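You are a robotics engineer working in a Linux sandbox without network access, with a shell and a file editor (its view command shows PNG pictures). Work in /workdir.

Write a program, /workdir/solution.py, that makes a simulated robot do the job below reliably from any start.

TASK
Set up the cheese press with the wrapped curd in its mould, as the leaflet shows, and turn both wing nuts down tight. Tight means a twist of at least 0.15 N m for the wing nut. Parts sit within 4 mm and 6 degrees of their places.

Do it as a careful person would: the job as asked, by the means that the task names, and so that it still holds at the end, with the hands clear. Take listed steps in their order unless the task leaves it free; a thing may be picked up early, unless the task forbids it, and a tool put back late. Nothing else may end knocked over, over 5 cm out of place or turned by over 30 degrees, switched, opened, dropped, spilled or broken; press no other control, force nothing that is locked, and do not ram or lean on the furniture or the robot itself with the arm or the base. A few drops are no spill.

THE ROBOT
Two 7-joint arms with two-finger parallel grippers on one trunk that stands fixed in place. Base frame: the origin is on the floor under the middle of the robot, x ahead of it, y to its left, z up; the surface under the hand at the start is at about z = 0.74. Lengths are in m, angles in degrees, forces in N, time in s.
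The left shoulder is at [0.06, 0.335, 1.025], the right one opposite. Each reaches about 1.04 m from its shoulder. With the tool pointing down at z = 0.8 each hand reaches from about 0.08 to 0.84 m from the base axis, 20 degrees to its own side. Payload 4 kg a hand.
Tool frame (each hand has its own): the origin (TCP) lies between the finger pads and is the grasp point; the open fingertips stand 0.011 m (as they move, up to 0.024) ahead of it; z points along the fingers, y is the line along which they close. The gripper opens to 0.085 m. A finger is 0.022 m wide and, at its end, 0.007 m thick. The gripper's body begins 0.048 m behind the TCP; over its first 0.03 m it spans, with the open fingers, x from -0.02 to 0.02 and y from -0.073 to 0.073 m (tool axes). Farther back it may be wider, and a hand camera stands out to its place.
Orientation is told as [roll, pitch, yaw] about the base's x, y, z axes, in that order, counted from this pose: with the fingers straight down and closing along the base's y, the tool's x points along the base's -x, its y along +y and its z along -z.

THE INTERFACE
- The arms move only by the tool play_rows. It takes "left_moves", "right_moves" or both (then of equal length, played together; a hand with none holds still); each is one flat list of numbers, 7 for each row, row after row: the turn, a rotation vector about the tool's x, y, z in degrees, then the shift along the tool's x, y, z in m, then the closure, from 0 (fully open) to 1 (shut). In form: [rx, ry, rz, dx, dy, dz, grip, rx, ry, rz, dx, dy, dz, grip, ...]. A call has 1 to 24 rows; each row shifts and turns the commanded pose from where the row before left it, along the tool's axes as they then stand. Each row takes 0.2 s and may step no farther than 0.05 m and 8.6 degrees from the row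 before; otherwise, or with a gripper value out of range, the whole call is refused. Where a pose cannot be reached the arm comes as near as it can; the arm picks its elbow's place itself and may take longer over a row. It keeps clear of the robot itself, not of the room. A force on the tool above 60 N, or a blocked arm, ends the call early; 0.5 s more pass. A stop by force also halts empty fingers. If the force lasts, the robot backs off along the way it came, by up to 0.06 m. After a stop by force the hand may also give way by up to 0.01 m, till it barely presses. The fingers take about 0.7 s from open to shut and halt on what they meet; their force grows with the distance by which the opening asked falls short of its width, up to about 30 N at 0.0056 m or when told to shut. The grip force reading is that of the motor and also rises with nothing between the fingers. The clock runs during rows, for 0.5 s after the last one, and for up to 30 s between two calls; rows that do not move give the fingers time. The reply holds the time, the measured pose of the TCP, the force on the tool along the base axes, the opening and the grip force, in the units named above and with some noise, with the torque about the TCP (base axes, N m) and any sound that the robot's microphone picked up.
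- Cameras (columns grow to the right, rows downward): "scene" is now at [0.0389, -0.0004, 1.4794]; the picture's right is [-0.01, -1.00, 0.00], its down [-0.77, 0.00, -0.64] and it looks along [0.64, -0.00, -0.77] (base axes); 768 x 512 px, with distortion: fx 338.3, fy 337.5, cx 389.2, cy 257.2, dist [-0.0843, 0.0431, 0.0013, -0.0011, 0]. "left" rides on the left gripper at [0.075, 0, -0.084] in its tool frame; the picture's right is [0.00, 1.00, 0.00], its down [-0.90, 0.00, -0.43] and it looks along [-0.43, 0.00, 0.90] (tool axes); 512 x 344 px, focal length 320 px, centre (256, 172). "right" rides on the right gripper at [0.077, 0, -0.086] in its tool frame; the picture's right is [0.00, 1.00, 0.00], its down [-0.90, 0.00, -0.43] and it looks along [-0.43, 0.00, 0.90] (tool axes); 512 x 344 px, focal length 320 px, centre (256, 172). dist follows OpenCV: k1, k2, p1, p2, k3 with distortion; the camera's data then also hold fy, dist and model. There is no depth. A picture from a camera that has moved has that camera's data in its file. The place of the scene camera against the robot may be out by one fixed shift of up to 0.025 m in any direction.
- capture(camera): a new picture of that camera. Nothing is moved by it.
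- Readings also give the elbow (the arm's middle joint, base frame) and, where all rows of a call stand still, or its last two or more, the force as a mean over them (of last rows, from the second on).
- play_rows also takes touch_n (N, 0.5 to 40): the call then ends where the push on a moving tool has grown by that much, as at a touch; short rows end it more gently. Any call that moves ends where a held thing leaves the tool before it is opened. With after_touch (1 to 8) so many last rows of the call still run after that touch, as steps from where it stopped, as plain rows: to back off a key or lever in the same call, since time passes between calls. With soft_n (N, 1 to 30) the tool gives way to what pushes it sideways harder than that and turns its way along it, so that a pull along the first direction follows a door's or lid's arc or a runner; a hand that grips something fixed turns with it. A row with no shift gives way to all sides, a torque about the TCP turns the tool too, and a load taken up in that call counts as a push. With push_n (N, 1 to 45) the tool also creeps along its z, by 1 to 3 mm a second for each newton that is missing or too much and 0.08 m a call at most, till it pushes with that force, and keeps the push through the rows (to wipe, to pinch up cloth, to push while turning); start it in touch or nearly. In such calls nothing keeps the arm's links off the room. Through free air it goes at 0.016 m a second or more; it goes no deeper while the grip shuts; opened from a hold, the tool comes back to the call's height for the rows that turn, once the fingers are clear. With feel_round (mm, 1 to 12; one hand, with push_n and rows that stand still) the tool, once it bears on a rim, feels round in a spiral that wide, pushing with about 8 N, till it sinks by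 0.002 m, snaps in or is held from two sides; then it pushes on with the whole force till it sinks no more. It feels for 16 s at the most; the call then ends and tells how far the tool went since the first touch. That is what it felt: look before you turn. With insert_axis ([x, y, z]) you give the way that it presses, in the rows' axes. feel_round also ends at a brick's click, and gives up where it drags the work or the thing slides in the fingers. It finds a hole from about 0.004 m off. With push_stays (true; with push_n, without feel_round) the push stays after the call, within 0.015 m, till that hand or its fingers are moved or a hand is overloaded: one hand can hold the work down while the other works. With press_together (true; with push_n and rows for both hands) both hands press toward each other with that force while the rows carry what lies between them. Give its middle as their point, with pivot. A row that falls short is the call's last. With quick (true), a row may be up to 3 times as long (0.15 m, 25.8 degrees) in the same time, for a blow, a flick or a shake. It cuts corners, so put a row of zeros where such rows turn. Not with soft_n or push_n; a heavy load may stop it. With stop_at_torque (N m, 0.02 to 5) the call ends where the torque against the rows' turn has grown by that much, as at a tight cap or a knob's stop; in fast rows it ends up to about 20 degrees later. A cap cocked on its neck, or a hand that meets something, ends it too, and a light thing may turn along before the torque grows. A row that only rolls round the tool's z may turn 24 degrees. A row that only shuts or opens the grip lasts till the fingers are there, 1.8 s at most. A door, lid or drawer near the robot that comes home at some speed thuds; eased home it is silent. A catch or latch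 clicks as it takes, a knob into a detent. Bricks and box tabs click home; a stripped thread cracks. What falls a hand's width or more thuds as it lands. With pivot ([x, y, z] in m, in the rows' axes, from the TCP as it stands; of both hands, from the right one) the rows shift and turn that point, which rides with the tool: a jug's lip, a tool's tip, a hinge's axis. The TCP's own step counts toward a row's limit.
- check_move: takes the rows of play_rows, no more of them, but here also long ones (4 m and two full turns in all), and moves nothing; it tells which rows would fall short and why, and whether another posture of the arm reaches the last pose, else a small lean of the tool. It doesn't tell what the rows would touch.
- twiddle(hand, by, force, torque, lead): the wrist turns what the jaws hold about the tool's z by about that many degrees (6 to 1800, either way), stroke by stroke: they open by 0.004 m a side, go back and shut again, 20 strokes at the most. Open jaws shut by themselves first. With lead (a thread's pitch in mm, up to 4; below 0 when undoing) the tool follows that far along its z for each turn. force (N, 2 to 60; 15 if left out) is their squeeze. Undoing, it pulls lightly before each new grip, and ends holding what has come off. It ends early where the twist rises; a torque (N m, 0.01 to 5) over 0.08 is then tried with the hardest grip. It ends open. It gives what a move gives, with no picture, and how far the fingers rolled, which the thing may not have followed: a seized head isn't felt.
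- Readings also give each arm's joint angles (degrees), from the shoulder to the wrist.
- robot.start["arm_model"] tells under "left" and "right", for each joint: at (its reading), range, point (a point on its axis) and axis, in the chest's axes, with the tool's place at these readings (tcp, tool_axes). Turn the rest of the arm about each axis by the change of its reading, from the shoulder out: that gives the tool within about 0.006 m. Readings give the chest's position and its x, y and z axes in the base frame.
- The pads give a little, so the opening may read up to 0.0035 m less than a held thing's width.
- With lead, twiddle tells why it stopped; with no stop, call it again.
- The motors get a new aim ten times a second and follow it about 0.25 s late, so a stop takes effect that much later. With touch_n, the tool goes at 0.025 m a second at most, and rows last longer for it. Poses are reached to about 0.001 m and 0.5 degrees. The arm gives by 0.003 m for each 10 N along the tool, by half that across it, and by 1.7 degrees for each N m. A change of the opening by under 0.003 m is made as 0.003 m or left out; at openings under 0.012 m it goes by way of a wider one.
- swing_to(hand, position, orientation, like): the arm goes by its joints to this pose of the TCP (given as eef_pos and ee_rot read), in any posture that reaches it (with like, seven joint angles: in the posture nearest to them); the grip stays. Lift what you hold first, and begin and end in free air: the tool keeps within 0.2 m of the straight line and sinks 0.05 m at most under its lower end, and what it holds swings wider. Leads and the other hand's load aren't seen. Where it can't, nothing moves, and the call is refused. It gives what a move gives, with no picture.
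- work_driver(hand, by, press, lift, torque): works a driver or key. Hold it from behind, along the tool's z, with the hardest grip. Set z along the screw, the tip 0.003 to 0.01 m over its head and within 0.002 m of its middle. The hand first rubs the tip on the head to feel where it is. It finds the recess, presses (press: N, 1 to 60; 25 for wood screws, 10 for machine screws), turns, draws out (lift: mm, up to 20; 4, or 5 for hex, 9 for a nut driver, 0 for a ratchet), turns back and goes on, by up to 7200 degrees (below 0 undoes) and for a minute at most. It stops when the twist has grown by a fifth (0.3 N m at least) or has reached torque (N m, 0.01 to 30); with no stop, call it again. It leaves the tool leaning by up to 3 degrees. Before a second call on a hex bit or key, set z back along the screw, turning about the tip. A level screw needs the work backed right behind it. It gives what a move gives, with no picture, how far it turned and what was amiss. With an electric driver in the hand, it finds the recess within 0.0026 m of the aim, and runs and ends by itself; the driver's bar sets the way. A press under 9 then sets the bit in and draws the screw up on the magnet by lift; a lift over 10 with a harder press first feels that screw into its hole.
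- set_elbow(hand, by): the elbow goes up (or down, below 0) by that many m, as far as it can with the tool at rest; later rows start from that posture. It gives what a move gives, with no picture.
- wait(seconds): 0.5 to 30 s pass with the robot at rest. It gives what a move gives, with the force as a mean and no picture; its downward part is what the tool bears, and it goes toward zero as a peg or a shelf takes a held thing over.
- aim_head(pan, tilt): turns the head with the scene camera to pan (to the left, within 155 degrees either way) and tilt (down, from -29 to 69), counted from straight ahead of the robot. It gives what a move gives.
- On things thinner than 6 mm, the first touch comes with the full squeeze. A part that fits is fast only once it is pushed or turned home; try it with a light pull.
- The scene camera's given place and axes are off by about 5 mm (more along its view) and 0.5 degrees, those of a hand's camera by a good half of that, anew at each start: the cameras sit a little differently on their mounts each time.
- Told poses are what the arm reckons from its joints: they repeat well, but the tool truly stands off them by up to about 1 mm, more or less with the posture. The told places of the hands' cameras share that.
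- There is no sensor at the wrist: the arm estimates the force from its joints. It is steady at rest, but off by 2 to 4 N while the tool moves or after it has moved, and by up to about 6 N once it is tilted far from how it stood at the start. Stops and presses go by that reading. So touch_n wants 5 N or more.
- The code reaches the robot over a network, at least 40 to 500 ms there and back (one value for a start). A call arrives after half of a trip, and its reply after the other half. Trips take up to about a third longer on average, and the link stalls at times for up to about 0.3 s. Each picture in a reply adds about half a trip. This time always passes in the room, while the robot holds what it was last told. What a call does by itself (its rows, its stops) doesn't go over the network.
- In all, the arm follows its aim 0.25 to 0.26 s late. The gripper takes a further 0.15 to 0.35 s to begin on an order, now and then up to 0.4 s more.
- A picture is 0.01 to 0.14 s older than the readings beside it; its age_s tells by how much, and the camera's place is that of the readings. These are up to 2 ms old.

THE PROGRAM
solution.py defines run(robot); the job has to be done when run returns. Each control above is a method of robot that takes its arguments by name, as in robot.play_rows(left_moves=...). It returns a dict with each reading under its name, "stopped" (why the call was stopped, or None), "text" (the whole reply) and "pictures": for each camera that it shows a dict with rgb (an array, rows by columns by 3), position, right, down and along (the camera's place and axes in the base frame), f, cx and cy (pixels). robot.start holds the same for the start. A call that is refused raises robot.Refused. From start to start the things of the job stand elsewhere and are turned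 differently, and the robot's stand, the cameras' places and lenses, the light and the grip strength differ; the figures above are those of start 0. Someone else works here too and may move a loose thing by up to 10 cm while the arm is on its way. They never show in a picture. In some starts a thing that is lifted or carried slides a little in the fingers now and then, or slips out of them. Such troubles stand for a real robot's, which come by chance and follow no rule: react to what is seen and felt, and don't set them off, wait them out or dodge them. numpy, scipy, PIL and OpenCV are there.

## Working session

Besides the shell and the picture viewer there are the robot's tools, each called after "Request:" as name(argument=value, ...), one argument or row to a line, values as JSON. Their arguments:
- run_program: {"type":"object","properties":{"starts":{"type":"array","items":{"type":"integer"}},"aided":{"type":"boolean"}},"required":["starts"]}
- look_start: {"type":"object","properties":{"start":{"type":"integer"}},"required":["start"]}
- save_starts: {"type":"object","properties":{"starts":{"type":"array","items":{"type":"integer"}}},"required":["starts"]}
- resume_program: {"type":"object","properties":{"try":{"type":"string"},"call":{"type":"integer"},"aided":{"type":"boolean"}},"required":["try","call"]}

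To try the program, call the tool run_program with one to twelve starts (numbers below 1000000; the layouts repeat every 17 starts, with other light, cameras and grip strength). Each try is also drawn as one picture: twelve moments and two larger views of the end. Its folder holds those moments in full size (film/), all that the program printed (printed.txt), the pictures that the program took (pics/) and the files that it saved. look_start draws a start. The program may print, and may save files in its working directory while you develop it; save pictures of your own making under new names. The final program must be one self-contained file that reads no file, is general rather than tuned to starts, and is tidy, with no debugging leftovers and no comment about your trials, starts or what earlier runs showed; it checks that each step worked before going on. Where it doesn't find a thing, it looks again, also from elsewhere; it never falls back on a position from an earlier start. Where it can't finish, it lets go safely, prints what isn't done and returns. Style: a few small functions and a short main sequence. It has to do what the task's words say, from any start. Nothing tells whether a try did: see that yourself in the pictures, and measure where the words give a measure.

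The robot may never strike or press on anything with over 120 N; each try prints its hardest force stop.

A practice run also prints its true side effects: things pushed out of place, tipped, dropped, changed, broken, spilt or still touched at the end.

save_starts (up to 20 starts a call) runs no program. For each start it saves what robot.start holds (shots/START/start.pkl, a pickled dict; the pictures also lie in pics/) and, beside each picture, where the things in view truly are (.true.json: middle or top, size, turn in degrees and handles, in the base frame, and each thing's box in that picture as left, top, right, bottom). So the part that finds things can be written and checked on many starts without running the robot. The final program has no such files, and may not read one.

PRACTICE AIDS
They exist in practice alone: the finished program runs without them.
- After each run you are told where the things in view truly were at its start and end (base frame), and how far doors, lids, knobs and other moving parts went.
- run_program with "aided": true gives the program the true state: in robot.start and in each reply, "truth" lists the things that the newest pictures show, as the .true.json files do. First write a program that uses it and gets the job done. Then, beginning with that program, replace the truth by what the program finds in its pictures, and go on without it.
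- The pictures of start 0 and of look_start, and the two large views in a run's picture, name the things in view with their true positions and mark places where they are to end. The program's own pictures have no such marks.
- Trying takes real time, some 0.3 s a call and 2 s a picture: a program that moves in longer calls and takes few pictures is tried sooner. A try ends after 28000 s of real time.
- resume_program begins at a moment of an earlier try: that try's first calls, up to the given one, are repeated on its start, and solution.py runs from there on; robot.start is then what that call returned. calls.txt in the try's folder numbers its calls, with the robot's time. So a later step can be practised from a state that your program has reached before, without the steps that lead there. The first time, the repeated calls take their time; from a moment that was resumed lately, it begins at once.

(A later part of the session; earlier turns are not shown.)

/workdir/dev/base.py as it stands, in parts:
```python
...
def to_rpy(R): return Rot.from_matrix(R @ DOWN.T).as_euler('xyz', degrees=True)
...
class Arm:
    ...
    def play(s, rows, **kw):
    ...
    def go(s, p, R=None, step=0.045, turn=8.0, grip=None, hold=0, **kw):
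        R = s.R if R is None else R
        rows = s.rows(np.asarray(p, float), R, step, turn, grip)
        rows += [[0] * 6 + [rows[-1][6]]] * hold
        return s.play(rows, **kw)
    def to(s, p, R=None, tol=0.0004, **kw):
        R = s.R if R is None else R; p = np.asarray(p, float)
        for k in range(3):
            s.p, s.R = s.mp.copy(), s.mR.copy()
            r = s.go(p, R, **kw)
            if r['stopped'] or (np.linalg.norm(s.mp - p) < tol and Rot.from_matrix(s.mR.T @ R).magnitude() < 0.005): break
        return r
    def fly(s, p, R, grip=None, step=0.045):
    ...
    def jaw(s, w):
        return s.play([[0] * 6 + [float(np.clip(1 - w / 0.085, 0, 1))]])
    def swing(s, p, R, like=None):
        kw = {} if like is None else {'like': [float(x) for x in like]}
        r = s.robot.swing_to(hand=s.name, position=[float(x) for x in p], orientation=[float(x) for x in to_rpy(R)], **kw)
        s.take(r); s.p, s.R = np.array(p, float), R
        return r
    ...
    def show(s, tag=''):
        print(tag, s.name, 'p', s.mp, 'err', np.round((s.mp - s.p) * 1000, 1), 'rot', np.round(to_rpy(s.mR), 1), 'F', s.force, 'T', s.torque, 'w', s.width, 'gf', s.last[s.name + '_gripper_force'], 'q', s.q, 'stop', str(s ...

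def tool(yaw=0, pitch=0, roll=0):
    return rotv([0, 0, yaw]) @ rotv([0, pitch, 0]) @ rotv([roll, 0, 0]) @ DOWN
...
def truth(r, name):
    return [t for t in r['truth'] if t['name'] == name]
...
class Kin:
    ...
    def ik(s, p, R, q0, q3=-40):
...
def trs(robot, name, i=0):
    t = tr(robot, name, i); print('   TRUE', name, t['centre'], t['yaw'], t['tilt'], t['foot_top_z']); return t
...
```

Request:
resume_program(
  try="010_start0",
  call=281,
  aided=true,
)

```text
start 0: the program ran to its end; ended at 404 s after 31 calls; force stops 0; side effects: press nut1 is still touched; picture: runs/011_start0/film.png
truly, at the start (base frame, m): cheese press base middle [0.632, -0.018, 0.831], turned -87.0 degrees; drip dish middle [0.63, 0.207, 0.758], turned -87.0 degrees; cheese mould middle [0.662, -0.192, 0.782], turned -87.0 degrees; wrapped curd middle [0.495, -0.312, 0.769], turned -176.0 degrees; wooden follower middle [0.468, 0.231, 0.769], turned -164.0 degrees; push block middle [0.473, 0.105, 0.766], turned -175.0 degrees; pressing bar middle [0.518, -0.025, 0.768], turned -87.0 degrees; wing nut middle [0.494, -0.175, 0.758], turned 42.0 degrees; wing nut middle [0.637, -0.291, 0.758], turned -81.0 degrees; teal t-shirt middle [0.608, -0.589, 0.775], its own corners (two of the hem, then the upper outer ends) [[0.633, -0.649, 0.741], [0.586, -0.599, 0.741], [0.619, -0.483, 0.741], [0.648, -0.565, 0.741]], the middle of its top edge [0.63, -0.573, 0.817], 17% lying open; cheese press parts board middle [0.603, -0.02, 0.749], turned -87.0 degrees
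truly, at the end (base frame, m): cheese press base middle [0.348, 0.002, 0.822], turned -88.0 degrees; drip dish middle [0.347, 0.002, 0.775], turned -87.0 degrees; cheese mould middle [0.347, 0.002, 0.803], turned -87.0 degrees; wooden follower middle [0.347, 0.002, 0.836], turned -165.0 degrees; push block middle [0.348, 0.003, 0.847], turned -176.0 degrees; pressing bar middle [0.347, 0.001, 0.873], turned -88.0 degrees; wing nut middle [0.492, -0.177, 0.758], turned 42.0 degrees; wing nut middle [0.35, -0.076, 0.899], turned -174.0 degrees; cheese press parts board middle [0.603, -0.02, 0.749], turned -87.0 degrees
19.0 0 [0.888, 0.911]
stroke 2 T0 -0.09 right p [ 0.3492 -0.0774  0.9123] err [0. 0. 0.] rot [ 0.1  0.6 40. ] F [-1.9 -2.4  0.9] T [ 0.29 -0.12 -0.03] w 0.0181 gf 30.1 q [ -6.9  50.7 -85.2 107.6  52.2  75.6 126.1] stop stopped in row 3 (right hand): the torque grew by the amount asked; the commanded pose is now the measured one t 391.9
       ['stopped in row 3 (right hand): the torque grew by the amount asked; the commanded pose is now the measured one']
   TRUE nut [0.35, -0.076, 0.899] -138.0 0 [0.888, 0.911]
wait right p [ 0.3492 -0.0774  0.9123] err [0. 0. 0.] rot [ 0.1  0.6 40.2] F [-2.3 -2.8  0.4] T [ 0.28 -0.09 -0.05] w 0.0181 gf 29.6 q [ -7.   50.8 -85.3 107.6  52.4  75.7 126.2] stop None t 393.9
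       ['left_mean force: [0.15, -0.41, 0.97]', 'right_mean force: [-2.3, -2.87, 0.54]']
more right p [ 0.3491 -0.0773  0.9123] err [-0.1  0.1  0. ] rot [ 0.   0.6 34.2] F [-3.3 -2.1  0.3] T [ 0.05 -0.03  0.2 ] w 0.0181 gf 30.0 q [ -6.9  49.6 -84.  107.7  51.4  74.5 121.2] stop None t 395.2
   TRUE nut [0.35, -0.076, 0.899] -144.0 0 [0.888, 0.911]
more right p [ 0.3491 -0.0773  0.9122] err [-0.1  0.1 -0.1] rot [ 0.   0.7 28.1] F [-2.7 -2.8  0.8] T [ 0.22 -0.07  0.15] w 0.0181 gf 29.5 q [ -6.7  48.5 -82.6 107.5  50.3  73.4 116.3] stop None t 396.7
   TRUE nut [0.35, -0.076, 0.899] -150.0 0 [0.888, 0.911]
more right p [ 0.3491 -0.0772  0.9122] err [-0.1  0.2 -0.1] rot [-0.1  0.6 22.4] F [-3.  -2.2  1.4] T [0.25 0.07 0.07] w 0.0181 gf 30.3 q [ -6.5  47.3 -81.3 107.6  49.3  72.3 111.6] stop None t 398.1
   TRUE nut [0.35, -0.076, 0.899] -156.0 0 [0.888, 0.911]
more right p [ 0.349  -0.0771  0.9122] err [-0.2  0.3 -0.1] rot [-0.2  0.5 16.3] F [-2.2 -1.9  1. ] T [0.1  0.05 0.09] w 0.0181 gf 29.9 q [ -6.3  46.1 -79.9 107.7  48.3  71.  106.4] stop None t 399.7
   TRUE nut [0.35, -0.076, 0.899] -162.0 0 [0.888, 0.911]
more right p [ 0.3491 -0.077   0.9122] err [-0.1  0.4 -0.1] rot [-0.2  0.7 10.3] F [-3.3 -1.5  1.3] T [ 0.14 -0.22  0.08] w 0.0181 gf 29.9 q [ -6.1  45.1 -78.5 107.5  47.1  70.  101.8] stop None t 401.1
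   TRUE nut [0.35, -0.076, 0.899] -167.0 0 [0.888, 0.911]
more right p [ 0.349  -0.077   0.9121] err [-0.2  0.4 -0.2] rot [-0.3  0.5  4.3] F [-3.  -1.8  1.1] T [ 0.06 -0.09  0.02] w 0.0181 gf 30.1 q [ -5.8  43.9 -77.  107.7  46.   68.8  96.9] stop None t 402.6
   TRUE nut [0.35, -0.076, 0.899] -174.0 0 [0.888, 0.911]
   TRUE pressing bar [0.347, 0.001, 0.873] -88.0 0 [0.864, 0.882]
   TRUE cheese press base [0.348, 0.002, 0.822] -88.0 0 [0.74, 0.904]
```

```bash
cd /workdir; R=$(ls -d runs/* | tail -1); cut -c1-350 $R/printed.txt | grep -v '^ *\[\]' | sed 's/ err \[[^]]*\]//; s/right p//; s/w 0.018. gf//' | head -40; tail -3 $R/calls.txt | tr '\n' ';'
```

```text
   fly [ 12.  25. -40. 108.  20.  54.  59.] 0.0 -60
x  [ 0.3507 -0.0752  0.9144] rot [  0.4   0.2 -59.6] F [ 0.7 -0.5  0.4] T [ 0.16 -0.06 -0.01] w 0.0522 gf 0.1 q [ -5.9  63.5 -99.3 108.   62.3  89.7  16.1] stop None t 363.2
   fly [ 12.  25. -40. 108.  20.  54.  -1.] 0.0 60
x  [ 0.351  -0.0768  0.9145] rot [   0.1   -0.2 -120.3] F [ 0.2 -1.2  0.7] T [ 0.19 -0.19  0.  ] w 0.0522 gf 0.0 q [ -7.   52.8 -88.1 107.5  54.4  78.2 -36.3] stop None t 365.6
start  [ 0.3507 -0.0765  0.9143] rot [ 0.1  0.4 59.9] F [-0.6 -1.2  1.6] T [ 0.28 -0.18  0.06] w 0.0522 gf 0.1 q [   1.3   80.8 -117.3  107.5   71.4  112.8  125. ] stop None t 369.3
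stroke 0 T0 0.11  [ 0.3504 -0.0764  0.9135] rot [  -0.2   -0.4 -120.5] F [1.9 0.9 1. ] T [ 0.16 -0.06  0.05]  30.4 q [ 43.3  19.8   3.2 109.1  -1.5  51.5  20.1] stop None t 374.1
stroke 1 T0 0.07  [ 0.3504 -0.0762  0.9124] rot [  -0.2   -0.3 -120.1] F [ 1.6 -0.7  1.2] T [ 0.22 -0.04  0.12]  29.9 q [ 66.8  21.8  34.6 110.1 -15.4  53.   35.2] stop None t 384.0
   TRUE nut [0.35, -0.076, 0.899] -119.0 0 [0.888, 0.911]
stroke 2 T0 -0.09  [ 0.3492 -0.0774  0.9123] rot [ 0.1  0.6 40. ] F [-1.9 -2.4  0.9] T [ 0.29 -0.12 -0.03]  30.1 q [ -6.9  50.7 -85.2 107.6  52.2  75.6 126.1] stop stopped in row 3 (right hand): the torque grew by the amount asked; the commanded pose is now the measured one t 391.9
       ['stopped in row 3 (right hand): the torque grew by the amount asked; the commanded pose is now the measured one']
   TRUE nut [0.35, -0.076, 0.899] -138.0 0 [0.888, 0.911]
wait  [ 0.3492 -0.0774  0.9123] rot [ 0.1  0.6 40.2] F [-2.3 -2.8  0.4] T [ 0.28 -0.09 -0.05]  29.6 q [ -7.   50.8 -85.3 107.6  52.4  75.7 126.2] stop None t 393.9
       ['left_mean force: [0.15, -0.41, 0.97]', 'right_mean force: [-2.3, -2.87, 0.54]']
more  [ 0.3491 -0.0773  0.9123] rot [ 0.   0.6 34.2] F [-3.3 -2.1  0.3] T [ 0.05 -0.03  0.2 ]  30.0 q [ -6.9  49.6 -84.  107.7  51.4  74.5 121.2] stop None t 395.2
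   TRUE nut [0.35, -0.076, 0.899] -144.0 0 [0.888, 0.911]
more  [ 0.3491 -0.0773  0.9122] rot [ 0.   0.7 28.1] F [-2.7 -2.8  0.8] T [ 0.22 -0.07  0.15]  29.5 q [ -6.7  48.5 -82.6 107.5  50.3  73.4 116.3] stop None t 396.7
   TRUE nut [0.35, -0.076, 0.899] -150.0 0 [0.888, 0.911]
more  [ 0.3491 -0.0772  0.9122] rot [-0.1  0.6 22.4] F [-3.  -2.2  1.4] T [0.25 0.07 0.07]  30.3 q [ -6.5  47.3 -81.3 107.6  49.3  72.3 111.6] stop None t 398.1
   TRUE nut [0.35, -0.076, 0.899] -156.0 0 [0.888, 0.911]
more  [ 0.349  -0.0771  0.9122] rot [-0.2  0.5 16.3] F [-2.2 -1.9  1. ] T [0.1  0.05 0.09]  29.9 q [ -6.3  46.1 -79.9 107.7  48.3  71.  106.4] stop None t 399.7
   TRUE nut [0.35, -0.076, 0.899] -162.0 0 [0.888, 0.911]
more  [ 0.3491 -0.077   0.9122] rot [-0.2  0.7 10.3] F [-3.3 -1.5  1.3] T [ 0.14 -0.22  0.08]  29.9 q [ -6.1  45.1 -78.5 107.5  47.1  70.  101.8] stop None t 401.1
   TRUE nut [0.35, -0.076, 0.899] -167.0 0 [0.888, 0.911]
more  [ 0.349  -0.077   0.9121] rot [-0.3  0.5  4.3] F [-3.  -1.8  1.1] T [ 0.06 -0.09  0.02]  30.1 q [ -5.8  43.9 -77.  107.7  46.   68.8  96.9] stop None t 402.6
   TRUE nut [0.35, -0.076, 0.899] -174.0 0 [0.888, 0.911]
   TRUE pressing bar [0.347, 0.001, 0.873] -88.0 0 [0.864, 0.882]
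   TRUE cheese press base [0.348, 0.002, 0.822] -88.0 0 [0.74, 0.904]
310 402.8 s capture;311 403.2 s capture;312 403.6 s capture;
```

```bash
cd /workdir/dev; cat > e9.py <<'EOF'
def near(robot, p):
    ts = truth(robot.capture(camera='right'), 'wing nut')
    t = min(ts, key=lambda t: np.linalg.norm(np.array(t['centre']) - p)); print('   TRUE nut', t['centre'], t['yaw'], t['tilt'], t['foot_top_z']); return t
def extra(A):
    x = [l for l in A.last['text'].split('\n') if not any(k in l for k in ('_eef', '_ee_', '_contact', '_torque:', '_gripper', '_joint', '_elbow', 'chest', 'head pan', 'clock', 'allow', 'mean force'))]
    if x: print('      ', x)
def brief(A, tag): print(tag, 'z', A.mp[2], 'yaw', round(to_rpy(A.mR)[2], 1), 'F', A.force, 'Tz', A.torque[2], 'w', A.width, 'q3,7', A.q[2], A.q[6], 't', A.last['clock']); extra(A)
def run(robot):
    L, A = Arm(robot, 'left'), Arm(robot, 'right')
    rod = np.array([0.3503, -0.0762, 0.9135])
    A.jaw(0.052); op = A.grip
    q, e = A.kin.ik(rod, tool(6), A.q); print(q)
    A.go(rod + 0.04 * up); A.swing(rod + 0.04 * up, tool(6 - 30), like=q); A.show('swung')
    A.to(rod, tool(6 - 30)); A.fly(rod, tool(6)); A.show('start')
    for k in range(16):
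        A.jaw(0.0); brief(A, 'shut')
        r = A.play([[0, 0, 15, 0, 0, 0.00125 / 24, 1]] * 12, stop_at_torque=0.45); brief(A, 'stroke %d' % k)
        if k % 3 == 2 or r['stopped']: near(robot, rod)
        if r['stopped']: break
        A.jaw(0.052)
        A.play([[0, 0, -22.5, 0, 0, 0, op]] * 8)
    for k in range(8):
        A.play([[0, 0, 3, 0, 0, 0, 1]] * 2); brief(A, 'more'); near(robot, rod)
    trs(robot, 'pressing bar'); trs(robot, 'cheese press base')
EOF
cat base.py e9.py > ../solution.py
```

```text
(no output)
```

Request:
resume_program(
  try="011_start0",
  call=312,
  aided=true,
)

```text
start 0: the program ran to its end; ended at 504 s after 58 calls; force stops 0; side effects: press bar is still touched; press nut1 is still touched; picture: runs/012_start0/film.png
truly, at the start (base frame, m): cheese press base middle [0.632, -0.018, 0.831], turned -87.0 degrees; drip dish middle [0.63, 0.207, 0.758], turned -87.0 degrees; cheese mould middle [0.662, -0.192, 0.782], turned -87.0 degrees; wrapped curd middle [0.495, -0.312, 0.769], turned -176.0 degrees; wooden follower middle [0.468, 0.231, 0.769], turned -164.0 degrees; push block middle [0.473, 0.105, 0.766], turned -175.0 degrees; pressing bar middle [0.518, -0.025, 0.768], turned -87.0 degrees; wing nut middle [0.494, -0.175, 0.758], turned 42.0 degrees; wing nut middle [0.637, -0.291, 0.758], turned -81.0 degrees; teal t-shirt middle [0.608, -0.589, 0.775], its own corners (two of the hem, then the upper outer ends) [[0.633, -0.649, 0.741], [0.586, -0.599, 0.741], [0.619, -0.483, 0.741], [0.648, -0.565, 0.741]], the middle of its top edge [0.63, -0.573, 0.817], 17% lying open; cheese press parts board middle [0.603, -0.02, 0.749], turned -87.0 degrees
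truly, at the end (base frame, m): cheese press base middle [0.348, 0.002, 0.822], turned -88.0 degrees; drip dish middle [0.347, 0.002, 0.775], turned -87.0 degrees; cheese mould middle [0.347, 0.001, 0.803], turned -87.0 degrees; wooden follower middle [0.348, 0.002, 0.836], turned -165.0 degrees; push block middle [0.348, 0.003, 0.847], turned -176.0 degrees; pressing bar middle [0.348, 0.001, 0.873], turned -88.0 degrees; wing nut middle [0.492, -0.177, 0.758], turned 42.0 degrees; wing nut middle [0.35, -0.076, 0.894], turned -121.0 degrees; cheese press parts board middle [0.603, -0.02, 0.749], turned -87.0 degrees
 2 z 0.9104 yaw -174.5 F [-0.6 -4.2  0. ] Tz 0.13 w 0.0181 q3,7 41.9 -15.0 t 439.6
   TRUE nut [0.351, -0.076, 0.897] 6.0 0 [0.886, 0.909]
shut z 0.9105 yaw 6.1 F [ 0.5 -4.1  0.1] Tz 0.09 w 0.0181 q3,7 -91.2 87.1 t 446.0
stroke 3 z 0.9096 yaw -174.4 F [ 2.6 -4.4  2.7] Tz 0.03 w 0.0181 q3,7 42.0 -14.8 t 449.5
shut z 0.9094 yaw 6.0 F [ 1.  -2.7  0. ] Tz -0.14 w 0.0181 q3,7 -90.9 87.1 t 456.1
stroke 4 z 0.9084 yaw -174.1 F [ 3.6 -3.7  2.6] Tz 0.02 w 0.0181 q3,7 42.2 -14.4 t 460.8
shut z 0.9078 yaw 6.0 F [ 0.1 -3.6  1.3] Tz 0.01 w 0.0181 q3,7 -90.6 87.0 t 467.9
stroke 5 z 0.9068 yaw -174.1 F [ 0.1 -4.2  0.2] Tz 0.25 w 0.0181 q3,7 42.4 -14.0 t 472.2
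   TRUE nut [0.351, -0.076, 0.895] -172.0 0 [0.884, 0.907]
shut z 0.9065 yaw 5.9 F [ 1.2 -2.8 -0.1] Tz 0.06 w 0.0181 q3,7 -90.3 86.9 t 478.9
stroke 6 z 0.9058 yaw -174.3 F [ 0.8 -4.9  0.2] Tz 0.03 w 0.0181 q3,7 42.6 -14.0 t 482.0
shut z 0.9054 yaw 6.0 F [ 0.  -3.4  1.2] Tz -0.21 w 0.0181 q3,7 -90.3 86.8 t 488.1
stroke 7 z 0.9045 yaw -81.2 F [ 1.2 -1.9  0.3] Tz 0.16 w 0.0178 q3,7 -29.8 43.1 t 491.0
       ['stopped in row 7 (right hand): the torque grew by the amount asked; the commanded pose is now the measured one']
   TRUE nut [0.35, -0.076, 0.894] -74.0 0 [0.883, 0.906]
more z 0.9045 yaw -86.9 F [ 0.2 -0.3  1.2] Tz 0.23 w 0.0178 q3,7 -28.4 38.2 t 492.5
   TRUE nut [0.35, -0.076, 0.894] -79.0 0 [0.883, 0.906]
more z 0.9045 yaw -93.0 F [ 0.2 -0.6  0.9] Tz 0.19 w 0.0178 q3,7 -26.8 33.0 t 494.0
   TRUE nut [0.35, -0.076, 0.894] -85.0 0 [0.883, 0.906]
more z 0.9044 yaw -98.9 F [0.2 0.4 0.7] Tz 0.14 w 0.0178 q3,7 -25.3 27.8 t 495.5
   TRUE nut [0.35, -0.076, 0.894] -91.0 0 [0.883, 0.906]
more z 0.9044 yaw -105.2 F [-0.2 -0.1 -0.2] Tz 0.25 w 0.0178 q3,7 -23.7 22.3 t 497.0
   TRUE nut [0.35, -0.076, 0.894] -98.0 0 [0.883, 0.906]
more z 0.9044 yaw -111.1 F [ 0.5 -1.2  0.2] Tz 0.27 w 0.0178 q3,7 -22.2 17.2 t 498.4
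   TRUE nut [0.35, -0.076, 0.894] -104.0 0 [0.883, 0.906]
more z 0.9044 yaw -117.0 F [ 0.3 -1.6  0.4] Tz 0.2 w 0.0178 q3,7 -20.8 12.0 t 499.9
   TRUE nut [0.35, -0.076, 0.894] -109.0 0 [0.883, 0.906]
more z 0.9044 yaw -122.8 F [ 0.3 -0.2  0.6] Tz 0.14 w 0.0178 q3,7 -19.3 6.9 t 501.4
   TRUE nut [0.35, -0.076, 0.894] -115.0 0 [0.883, 0.906]
more z 0.9043 yaw -128.9 F [ 0.1 -0.3  0.2] Tz 0.03 w 0.0178 q3,7 -17.8 1.6 t 502.9
   TRUE nut [0.35, -0.076, 0.894] -121.0 0 [0.883, 0.906]
   TRUE pressing bar [0.348, 0.001, 0.873] -88.0 2 [0.861, 0.886]
   TRUE cheese press base [0.348, 0.002, 0.822] -88.0 0 [0.74, 0.904]
```

```bash
cd /workdir; R=$(ls -d runs/* | tail -1); cut -c1-250 $R/printed.txt | head -30; tail -3 $R/calls.txt | tr '\n' ';'
```

```text
[ 11.6264  25.0677 -40.0072 108.3634  19.761   53.6042 125.0927]
swung right p [ 0.3499 -0.0756  0.9539] err [-0.4  0.6  0.4] rot [ -0.1   0.1 -24. ] F [ 0.  -1.1 -0.3] T [ 0.09 -0.06 -0.15] w 0.0522 gf 0.1 q [ 21.9  18.4 -24.8 104.6   8.8  59.  105.9] stop None t 409.4
   fly [ 12.  25. -40. 108.  20.  54. 125.] 0.0 -30
start right p [ 0.3499 -0.0762  0.9135] err [-0.4 -0.   0. ] rot [0.  0.1 5.9] F [ 0.9 -1.5  0.4] T [0.38 0.04 0.04] w 0.0522 gf 0.1 q [ 17.   23.2 -32.1 108.6  15.1  52.5 129.6] stop None t 413.8
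shut z 0.9137 yaw 6.0 F [ 1.2 -2.8  0.6] Tz 0.09 w 0.0181 q3,7 -32.0 129.7 t 415.3
stroke 0 z 0.9131 yaw -174.2 F [-2.7 -5.4  3.2] Tz 0.13 w 0.0181 q3,7 69.1 1.9 t 418.6
shut z 0.9123 yaw 5.8 F [-0.2 -3.1  0.9] Tz -0.13 w 0.0181 q3,7 -69.2 104.6 t 425.3
stroke 1 z 0.9116 yaw -174.2 F [-2.5 -4.3  0.4] Tz -0.11 w 0.0181 q3,7 41.5 -15.5 t 429.8
shut z 0.9114 yaw 5.8 F [ 0.7 -3.4  0.5] Tz 0.04 w 0.0181 q3,7 -91.2 86.8 t 436.1
stroke 2 z 0.9104 yaw -174.5 F [-0.6 -4.2  0. ] Tz 0.13 w 0.0181 q3,7 41.9 -15.0 t 439.6
   TRUE nut [0.351, -0.076, 0.897] 6.0 0 [0.886, 0.909]
shut z 0.9105 yaw 6.1 F [ 0.5 -4.1  0.1] Tz 0.09 w 0.0181 q3,7 -91.2 87.1 t 446.0
stroke 3 z 0.9096 yaw -174.4 F [ 2.6 -4.4  2.7] Tz 0.03 w 0.0181 q3,7 42.0 -14.8 t 449.5
shut z 0.9094 yaw 6.0 F [ 1.  -2.7  0. ] Tz -0.14 w 0.0181 q3,7 -90.9 87.1 t 456.1
stroke 4 z 0.9084 yaw -174.1 F [ 3.6 -3.7  2.6] Tz 0.02 w 0.0181 q3,7 42.2 -14.4 t 460.8
shut z 0.9078 yaw 6.0 F [ 0.1 -3.6  1.3] Tz 0.01 w 0.0181 q3,7 -90.6 87.0 t 467.9
stroke 5 z 0.9068 yaw -174.1 F [ 0.1 -4.2  0.2] Tz 0.25 w 0.0181 q3,7 42.4 -14.0 t 472.2
   TRUE nut [0.351, -0.076, 0.895] -172.0 0 [0.884, 0.907]
shut z 0.9065 yaw 5.9 F [ 1.2 -2.8 -0.1] Tz 0.06 w 0.0181 q3,7 -90.3 86.9 t 478.9
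stroke 6 z 0.9058 yaw -174.3 F [ 0.8 -4.9  0.2] Tz 0.03 w 0.0181 q3,7 42.6 -14.0 t 482.0
shut z 0.9054 yaw 6.0 F [ 0.  -3.4  1.2] Tz -0.21 w 0.0181 q3,7 -90.3 86.8 t 488.1
stroke 7 z 0.9045 yaw -81.2 F [ 1.2 -1.9  0.3] Tz 0.16 w 0.0178 q3,7 -29.8 43.1 t 491.0
       ['stopped in row 7 (right hand): the torque grew by the amount asked; the commanded pose is now the measured one']
   TRUE nut [0.35, -0.076, 0.894] -74.0 0 [0.883, 0.906]
more z 0.9045 yaw -86.9 F [ 0.2 -0.3  1.2] Tz 0.23 w 0.0178 q3,7 -28.4 38.2 t 492.5
   TRUE nut [0.35, -0.076, 0.894] -79.0 0 [0.883, 0.906]
more z 0.9045 yaw -93.0 F [ 0.2 -0.6  0.9] Tz 0.19 w 0.0178 q3,7 -26.8 33.0 t 494.0
   TRUE nut [0.35, -0.076, 0.894] -85.0 0 [0.883, 0.906]
more z 0.9044 yaw -98.9 F [0.2 0.4 0.7] Tz 0.14 w 0.0178 q3,7 -25.3 27.8 t 495.5
   TRUE nut [0.35, -0.076, 0.894] -91.0 0 [0.883, 0.906]
368 503.1 s capture;369 503.5 s capture;370 503.8 s capture;
```

```bash
cd /workdir; ls; cat dev/base.py; cat dev/geo.py; cat dev/mont.py; cat dev/e9.py
```

```text
dev
pics
runs
shots
solution.py
start0
import numpy as np, cv2, pickle, time
from scipy.spatial.transform import Rotation as Rot

DOWN = np.diag([-1.0, 1.0, -1.0])
def rotv(v): return Rot.from_rotvec(np.asarray(v, float), degrees=True).as_matrix()
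def unit(v): v = np.asarray(v, float); return v / np.linalg.norm(v)
def rpy(r): return Rot.from_euler('xyz', r, degrees=True).as_matrix() @ DOWN
def to_rpy(R): return Rot.from_matrix(R @ DOWN.T).as_euler('xyz', degrees=True)
CAM = np.array([0.076, 0, -0.085]); CAMTILT = 25.5

class Arm:
    def __init__(s, robot, name):
        s.robot, s.name = robot, name; s.kin = Kin(robot.start, name) if 'arm_model' in robot.start else Kin(MODEL, name)
        s.take(robot.start); s.p, s.R = s.mp.copy(), s.mR.copy(); s.grip = float(np.clip(1 - s.width / 0.085, 0, 1))
        if s.grip < 0.01: s.grip = 0.0
    def take(s, r):
        n = s.name
        s.last = r
        s.mp = np.array(r[n + '_eef_pos']); s.mR = rpy(r[n + '_ee_rot'])
        s.force = np.array(r[n + '_contact_force']); s.width = r[n + '_gripper_width']; s.q = np.array(r[n + '_joint angles'])
        s.torque = np.array(r[n + '_torque'])
    def rows(s, p, R, step=0.045, turn=8.0, grip=None, p0=None, R0=None):
        p0 = s.p if p0 is None else p0; R0 = s.R if R0 is None else R0
        rv = Rot.from_matrix(R0.T @ R).as_rotvec(degrees=True)
        n = max(1, int(np.ceil(max(np.linalg.norm(p - p0) / step, np.linalg.norm(rv) / turn))))
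        out = []
        for i in range(n):
            Ri = R0 @ rotv(rv * i / n)
            out.append([*(rv / n), *(Ri.T @ (p - p0) / n), s.grip if grip is None else grip])
        return out
    def play(s, rows, **kw):
        for i in range(0, len(rows), 24):
            part = rows[i:i + 24]
            r = s.robot.play_rows(**{s.name + '_moves': [float(x) for row in part for x in row]}, **kw)
            s.take(r); s.grip = part[-1][6]
            if r['stopped'] or kw.get('push_n') or kw.get('soft_n'):
                s.p, s.R = s.mp.copy(), s.mR.copy()
                if r['stopped']: return r
            else:
                for row in part:
                    s.p = s.p + s.R @ np.array(row[3:6]); s.R = s.R @ rotv(row[:3])
        return r
    def go(s, p, R=None, step=0.045, turn=8.0, grip=None, hold=0, **kw):
        R = s.R if R is None else R
        rows = s.rows(np.asarray(p, float), R, step, turn, grip)
        rows += [[0] * 6 + [rows[-1][6]]] * hold
        return s.play(rows, **kw)
    def to(s, p, R=None, tol=0.0004, **kw):
        R = s.R if R is None else R; p = np.asarray(p, float)
        for k in range(3):
            s.p, s.R = s.mp.copy(), s.mR.copy()
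            r = s.go(p, R, **kw)
            if r['stopped'] or (np.linalg.norm(s.mp - p) < tol and Rot.from_matrix(s.mR.T @ R).magnitude() < 0.005): break
        return r
    def fly(s, p, R, grip=None, step=0.045):
        p = np.asarray(p, float); p0, R0 = s.mp.copy(), s.mR.copy(); s.p, s.R = p0, R0
        ax = np.cross(R0[:, 2], R[:, 2]); ang = np.degrees(np.arctan2(np.linalg.norm(ax), R0[:, 2] @ R[:, 2]))
        lean = ax / (np.linalg.norm(ax) + 1e-12) * ang
        roll = Rot.from_matrix((rotv(lean) @ R0).T @ R).as_rotvec(degrees=True)[2]
        q, e = s.kin.ik(p, R, s.q); sg = 1 if s.name == 'left' else -1
        roll += 360 * round((sg * (q[6] - s.q[6]) - roll) / 360)
        n = int(max(np.linalg.norm(p - p0) / step, np.hypot(ang, roll) / 8)) + 1
        rows = []; pose = lambda k: rotv(lean * k / n) @ R0 @ rotv([0, 0, roll * k / n])
        for k in range(n):
            rows.append([*Rot.from_matrix(pose(k).T @ pose(k + 1)).as_rotvec(degrees=True), *(pose(k).T @ (p - p0) / n), s.grip if grip is None else grip])
        print('   fly', np.round(q), round(e, 4), round(roll))
        return s.play(rows)
    def jaw(s, w):
        return s.play([[0] * 6 + [float(np.clip(1 - w / 0.085, 0, 1))]])
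    def swing(s, p, R, like=None):
        kw = {} if like is None else {'like': [float(x) for x in like]}
        r = s.robot.swing_to(hand=s.name, position=[float(x) for x in p], orientation=[float(x) for x in to_rpy(R)], **kw)
        s.take(r); s.p, s.R = np.array(p, float), R
        return r
    def snap(s):
        return s.robot.capture(camera=s.name)['pictures'][s.name]
    def show(s, tag=''):
        print(tag, s.name, 'p', s.mp, 'err', np.round((s.mp - s.p) * 1000, 1), 'rot', np.round(to_rpy(s.mR), 1), 'F', s.force, 'T', s.torque, 'w', s.width, 'gf', s.last[s.name + '_gripper_force'], 'q', s.q, 'stop', str(s.last['stopped'])[:110], 't', s.last['clock'])

def tool(yaw=0, pitch=0, roll=0):
    return rotv([0, 0, yaw]) @ rotv([0, pitch, 0]) @ rotv([roll, 0, 0]) @ DOWN
def view_pose(target, dist, R):
    along = R @ np.array([-0.43, 0, 0.903])
    return np.asarray(target) - along * dist - R @ CAM
def truth(r, name):
    return [t for t in r['truth'] if t['name'] == name]
def tip(w): return 0.011 + np.sqrt(0.0575**2 - (w / 2 - 0.0055)**2) - 0.044
def tr(robot, name, i=0):
    r = robot.capture(camera='scene'); return truth(r, name)[i]
class Kin:
    def __init__(s, start, name):
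        m = start['arm_model'][name]
        s.at = np.array(m['at']); s.lo, s.hi = np.array(m['range']).T
        C = np.array(start['chest axes']).T; o = np.array(start['chest position'])
        s.pt = np.array(m['point']) @ C.T + o; s.ax = np.array(m['axis']) @ C.T
        s.ax /= np.linalg.norm(s.ax, axis=1)[:, None]
        s.tcp = C @ m['tcp'] + o; s.R0 = C @ np.array(m['tool_axes']).T
    def fk(s, q):
        R, t = np.eye(3), np.zeros(3); pts, axs = [], []
        Q = Rot.from_rotvec(s.ax * (q - s.at)[:, None], degrees=True).as_matrix()
        for i in range(7):
            pts.append(R @ s.pt[i] + t); axs.append(R @ s.ax[i])
            t = t + R @ (s.pt[i] - Q[i] @ s.pt[i]); R = R @ Q[i]
        return R @ s.tcp + t, R @ s.R0, np.array(pts), np.array(axs)
    def ik(s, p, R, q0, q3=-40):
        q = np.array(q0, float)
        for it in range(80):
            pp, RR, pts, axs = s.fk(q)
            e = np.r_[p - pp, 0.3 * Rot.from_matrix(R @ RR.T).as_rotvec(), 0.05 * np.radians(q3 - q[2])]
            if np.linalg.norm(e) < 1e-4: break
            J = np.vstack([np.cross(axs, pp - pts).T, 0.3 * axs.T, 0.05 * np.eye(7)[2]])
            dq = np.degrees(np.linalg.solve(J.T @ J + 1e-4 * np.eye(7), J.T @ e))
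            q = q + dq * min(1, 20 / np.abs(dq).max())
            q[3] = max(q[3], 5)
        q[6] = (q[6] + 180) % 360 - 180
        return q, np.linalg.norm(e[:6])

np.set_printoptions(precision=4, suppress=True, linewidth=200)
up = np.array([0, 0, 1.0])
def trs(robot, name, i=0):
    t = tr(robot, name, i); print('   TRUE', name, t['centre'], t['yaw'], t['tilt'], t['foot_top_z']); return t
MODEL = {'arm_model': {'left': {'at': [-4.42, 16.14, -37.02, 87.66, 9.82, 79.45, 146.66], 'range': [[-175.0, 175.0], [-126.0, 126.0], [-175.0, 175.0], [2.0, 145.0], [-175.0, 175.0], [-117.0, 117.0], [-175.0, 175.0]], 'point': [[0.06, 0.33, -0.1284], [0.0596, 0.3354, 0.0], [0.1174, 0.3462, 0.2021], [0.1724, 0.3454, 0.4052], [0.3404, 0.2275, 0.3683], [0.4273, 0.1701, 0.349], [0.4274, 0.17, 0.1815]], 'axis': [[0.0, 0.0, -1.0], [-0.077, 0.997, 0.0], [0.2771, 0.0214, 0.9606], [0.5152, 0.8406, -0.1674], [0.8217, -0.5399, -0.1825], [0.5492, 0.8357, 0.0003], [0.0006, -0.0001, -1.0]], 'slides': [False, False, False, False, False, False, False], 'tcp': [0.4275, 0.1699, 0.0395], 'tool_axes': [[-1.0, -0.0005, -0.0006], [-0.0005, 1.0, -0.0001], [0.0006, -0.0001, -1.0]]}, 'right': {'at': [-38.36, 39.21, -68.66, 81.88, 36.37, 83.22, 150.04], 'range': [[-175.0, 175.0], [-126.0, 126.0], [-175.0, 175.0], [2.0, 145.0], [-175.0, 175.0], [-117.0, 117.0], [-175.0, 175.0]], 'point': [[0.06, -0.33, -0.1284], [0.0567, -0.3342, 0.0], [0.157, -0.4217, 0.163], [0.2591, -0.4996, 0.3298], [0.4364, -0.3919, 0.3089], [0.5275, -0.3394, 0.2964], [0.5274, -0.3393, 0.1289]], 'axis': [[0.0, 0.0, 1.0], [0.6206, 0.7841, 0.0], [-0.4957, 0.3923, -0.7749], [-0.3401, 0.7333, 0.5888], [-0.8612, -0.4944, 0.1183], [-0.4979, 0.8672, -0.0001], [0.0002, 0.0003, 1.0]], 'slides': [False, False, False, False, False, False, False], 'tcp':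 [0.5274, -0.3393, -0.0131], 'tool_axes': [[-1.0, 0.0017, 0.0001], [0.0017, 1.0, -0.0003], [-0.0002, -0.0003, -1.0]]}}, 'chest axes': [[1.0, -0.0004, 0.0], [0.0004, 1.0, 0.0], [0.0, 0.0, 1.0]], 'chest position': [-0.0, 0.0, 1.0248]}
import json,cv2,numpy as np
def load(path):
    d=json.load(open(path+'.json')); 
    for k in ('position','right','down','along'): d[k]=np.array(d[k])
    d['rgb']=cv2.imread(path+'.png')[:,:,::-1].copy(); return d
def ray(p,uv):
    v=p['along']+p['right']*(uv[0]-p['cx'])/p['f']+p['down']*(uv[1]-p['cy'])/p['f']; return v/np.linalg.norm(v)
def tri(obs):
    A=np.zeros((3,3));b=np.zeros(3)
    for p,uv in obs:
        d=ray(p,uv);M=np.eye(3)-np.outer(d,d);A+=M;b+=M@p['position']
    return np.linalg.solve(A,b)
def onz(p,uv,z):
    d=ray(p,uv);return p['position']+d*(z-p['position'][2])/d[2]
import sys,cv2,numpy as np,os
# usage: mont.py out cols scale files...
out,cols,sc=sys.argv[1],int(sys.argv[2]),float(sys.argv[3])
ims=[]
for f in sys.argv[4:]:
    crop=None
    if '@' in f: f,c=f.split('@'); crop=[int(x) for x in c.split(',')]
    im=cv2.imread(f)
    if crop: im=im[crop[1]:crop[3],crop[0]:crop[2]]
    im=cv2.resize(im,None,fx=sc,fy=sc,interpolation=cv2.INTER_CUBIC if sc>=1 else cv2.INTER_AREA)
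    cv2.putText(im,os.path.basename(f)[:-4],(3,14),0,0.45,(0,255,255),1)
    ims.append(im)
h=max(i.shape[0] for i in ims); w=max(i.shape[1] for i in ims)
ims=[cv2.copyMakeBorder(i,0,h-i.shape[0],0,w-i.shape[1],0) for i in ims]
while len(ims)%cols: ims.append(np.zeros_like(ims[0]))
cv2.imwrite(out,np.vstack([np.hstack(ims[i:i+cols]) for i in range(0,len(ims),cols)]))
def near(robot, p):
    ts = truth(robot.capture(camera='right'), 'wing nut')
    t = min(ts, key=lambda t: np.linalg.norm(np.array(t['centre']) - p)); print('   TRUE nut', t['centre'], t['yaw'], t['tilt'], t['foot_top_z']); return t
def extra(A):
    x = [l for l in A.last['text'].split('\n') if not any(k in l for k in ('_eef', '_ee_', '_contact', '_torque:', '_gripper', '_joint', '_elbow', 'chest', 'head pan', 'clock', 'allow', 'mean force'))]
    if x: print('      ', x)
def brief(A, tag): print(tag, 'z', A.mp[2], 'yaw', round(to_rpy(A.mR)[2], 1), 'F', A.force, 'Tz', A.torque[2], 'w', A.width, 'q3,7', A.q[2], A.q[6], 't', A.last['clock']); extra(A)
def run(robot):
    L, A = Arm(robot, 'left'), Arm(robot, 'right')
    rod = np.array([0.3503, -0.0762, 0.9135])
    A.jaw(0.052); op = A.grip
    q, e = A.kin.ik(rod, tool(6), A.q); print(q)
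    A.go(rod + 0.04 * up); A.swing(rod + 0.04 * up, tool(6 - 30), like=q); A.show('swung')
    A.to(rod, tool(6 - 30)); A.fly(rod, tool(6)); A.show('start')
    for k in range(16):
        A.jaw(0.0); brief(A, 'shut')
        r = A.play([[0, 0, 15, 0, 0, 0.00125 / 24, 1]] * 12, stop_at_torque=0.45); brief(A, 'stroke %d' % k)
        if k % 3 == 2 or r['stopped']: near(robot, rod)
        if r['stopped']: break
        A.jaw(0.052)
        A.play([[0, 0, -22.5, 0, 0, 0, op]] * 8)
    for k in range(8):
        A.play([[0, 0, 3, 0, 0, 0, 1]] * 2); brief(A, 'more'); near(robot, rod)
    trs(robot, 'pressing bar'); trs(robot, 'cheese press base')
```

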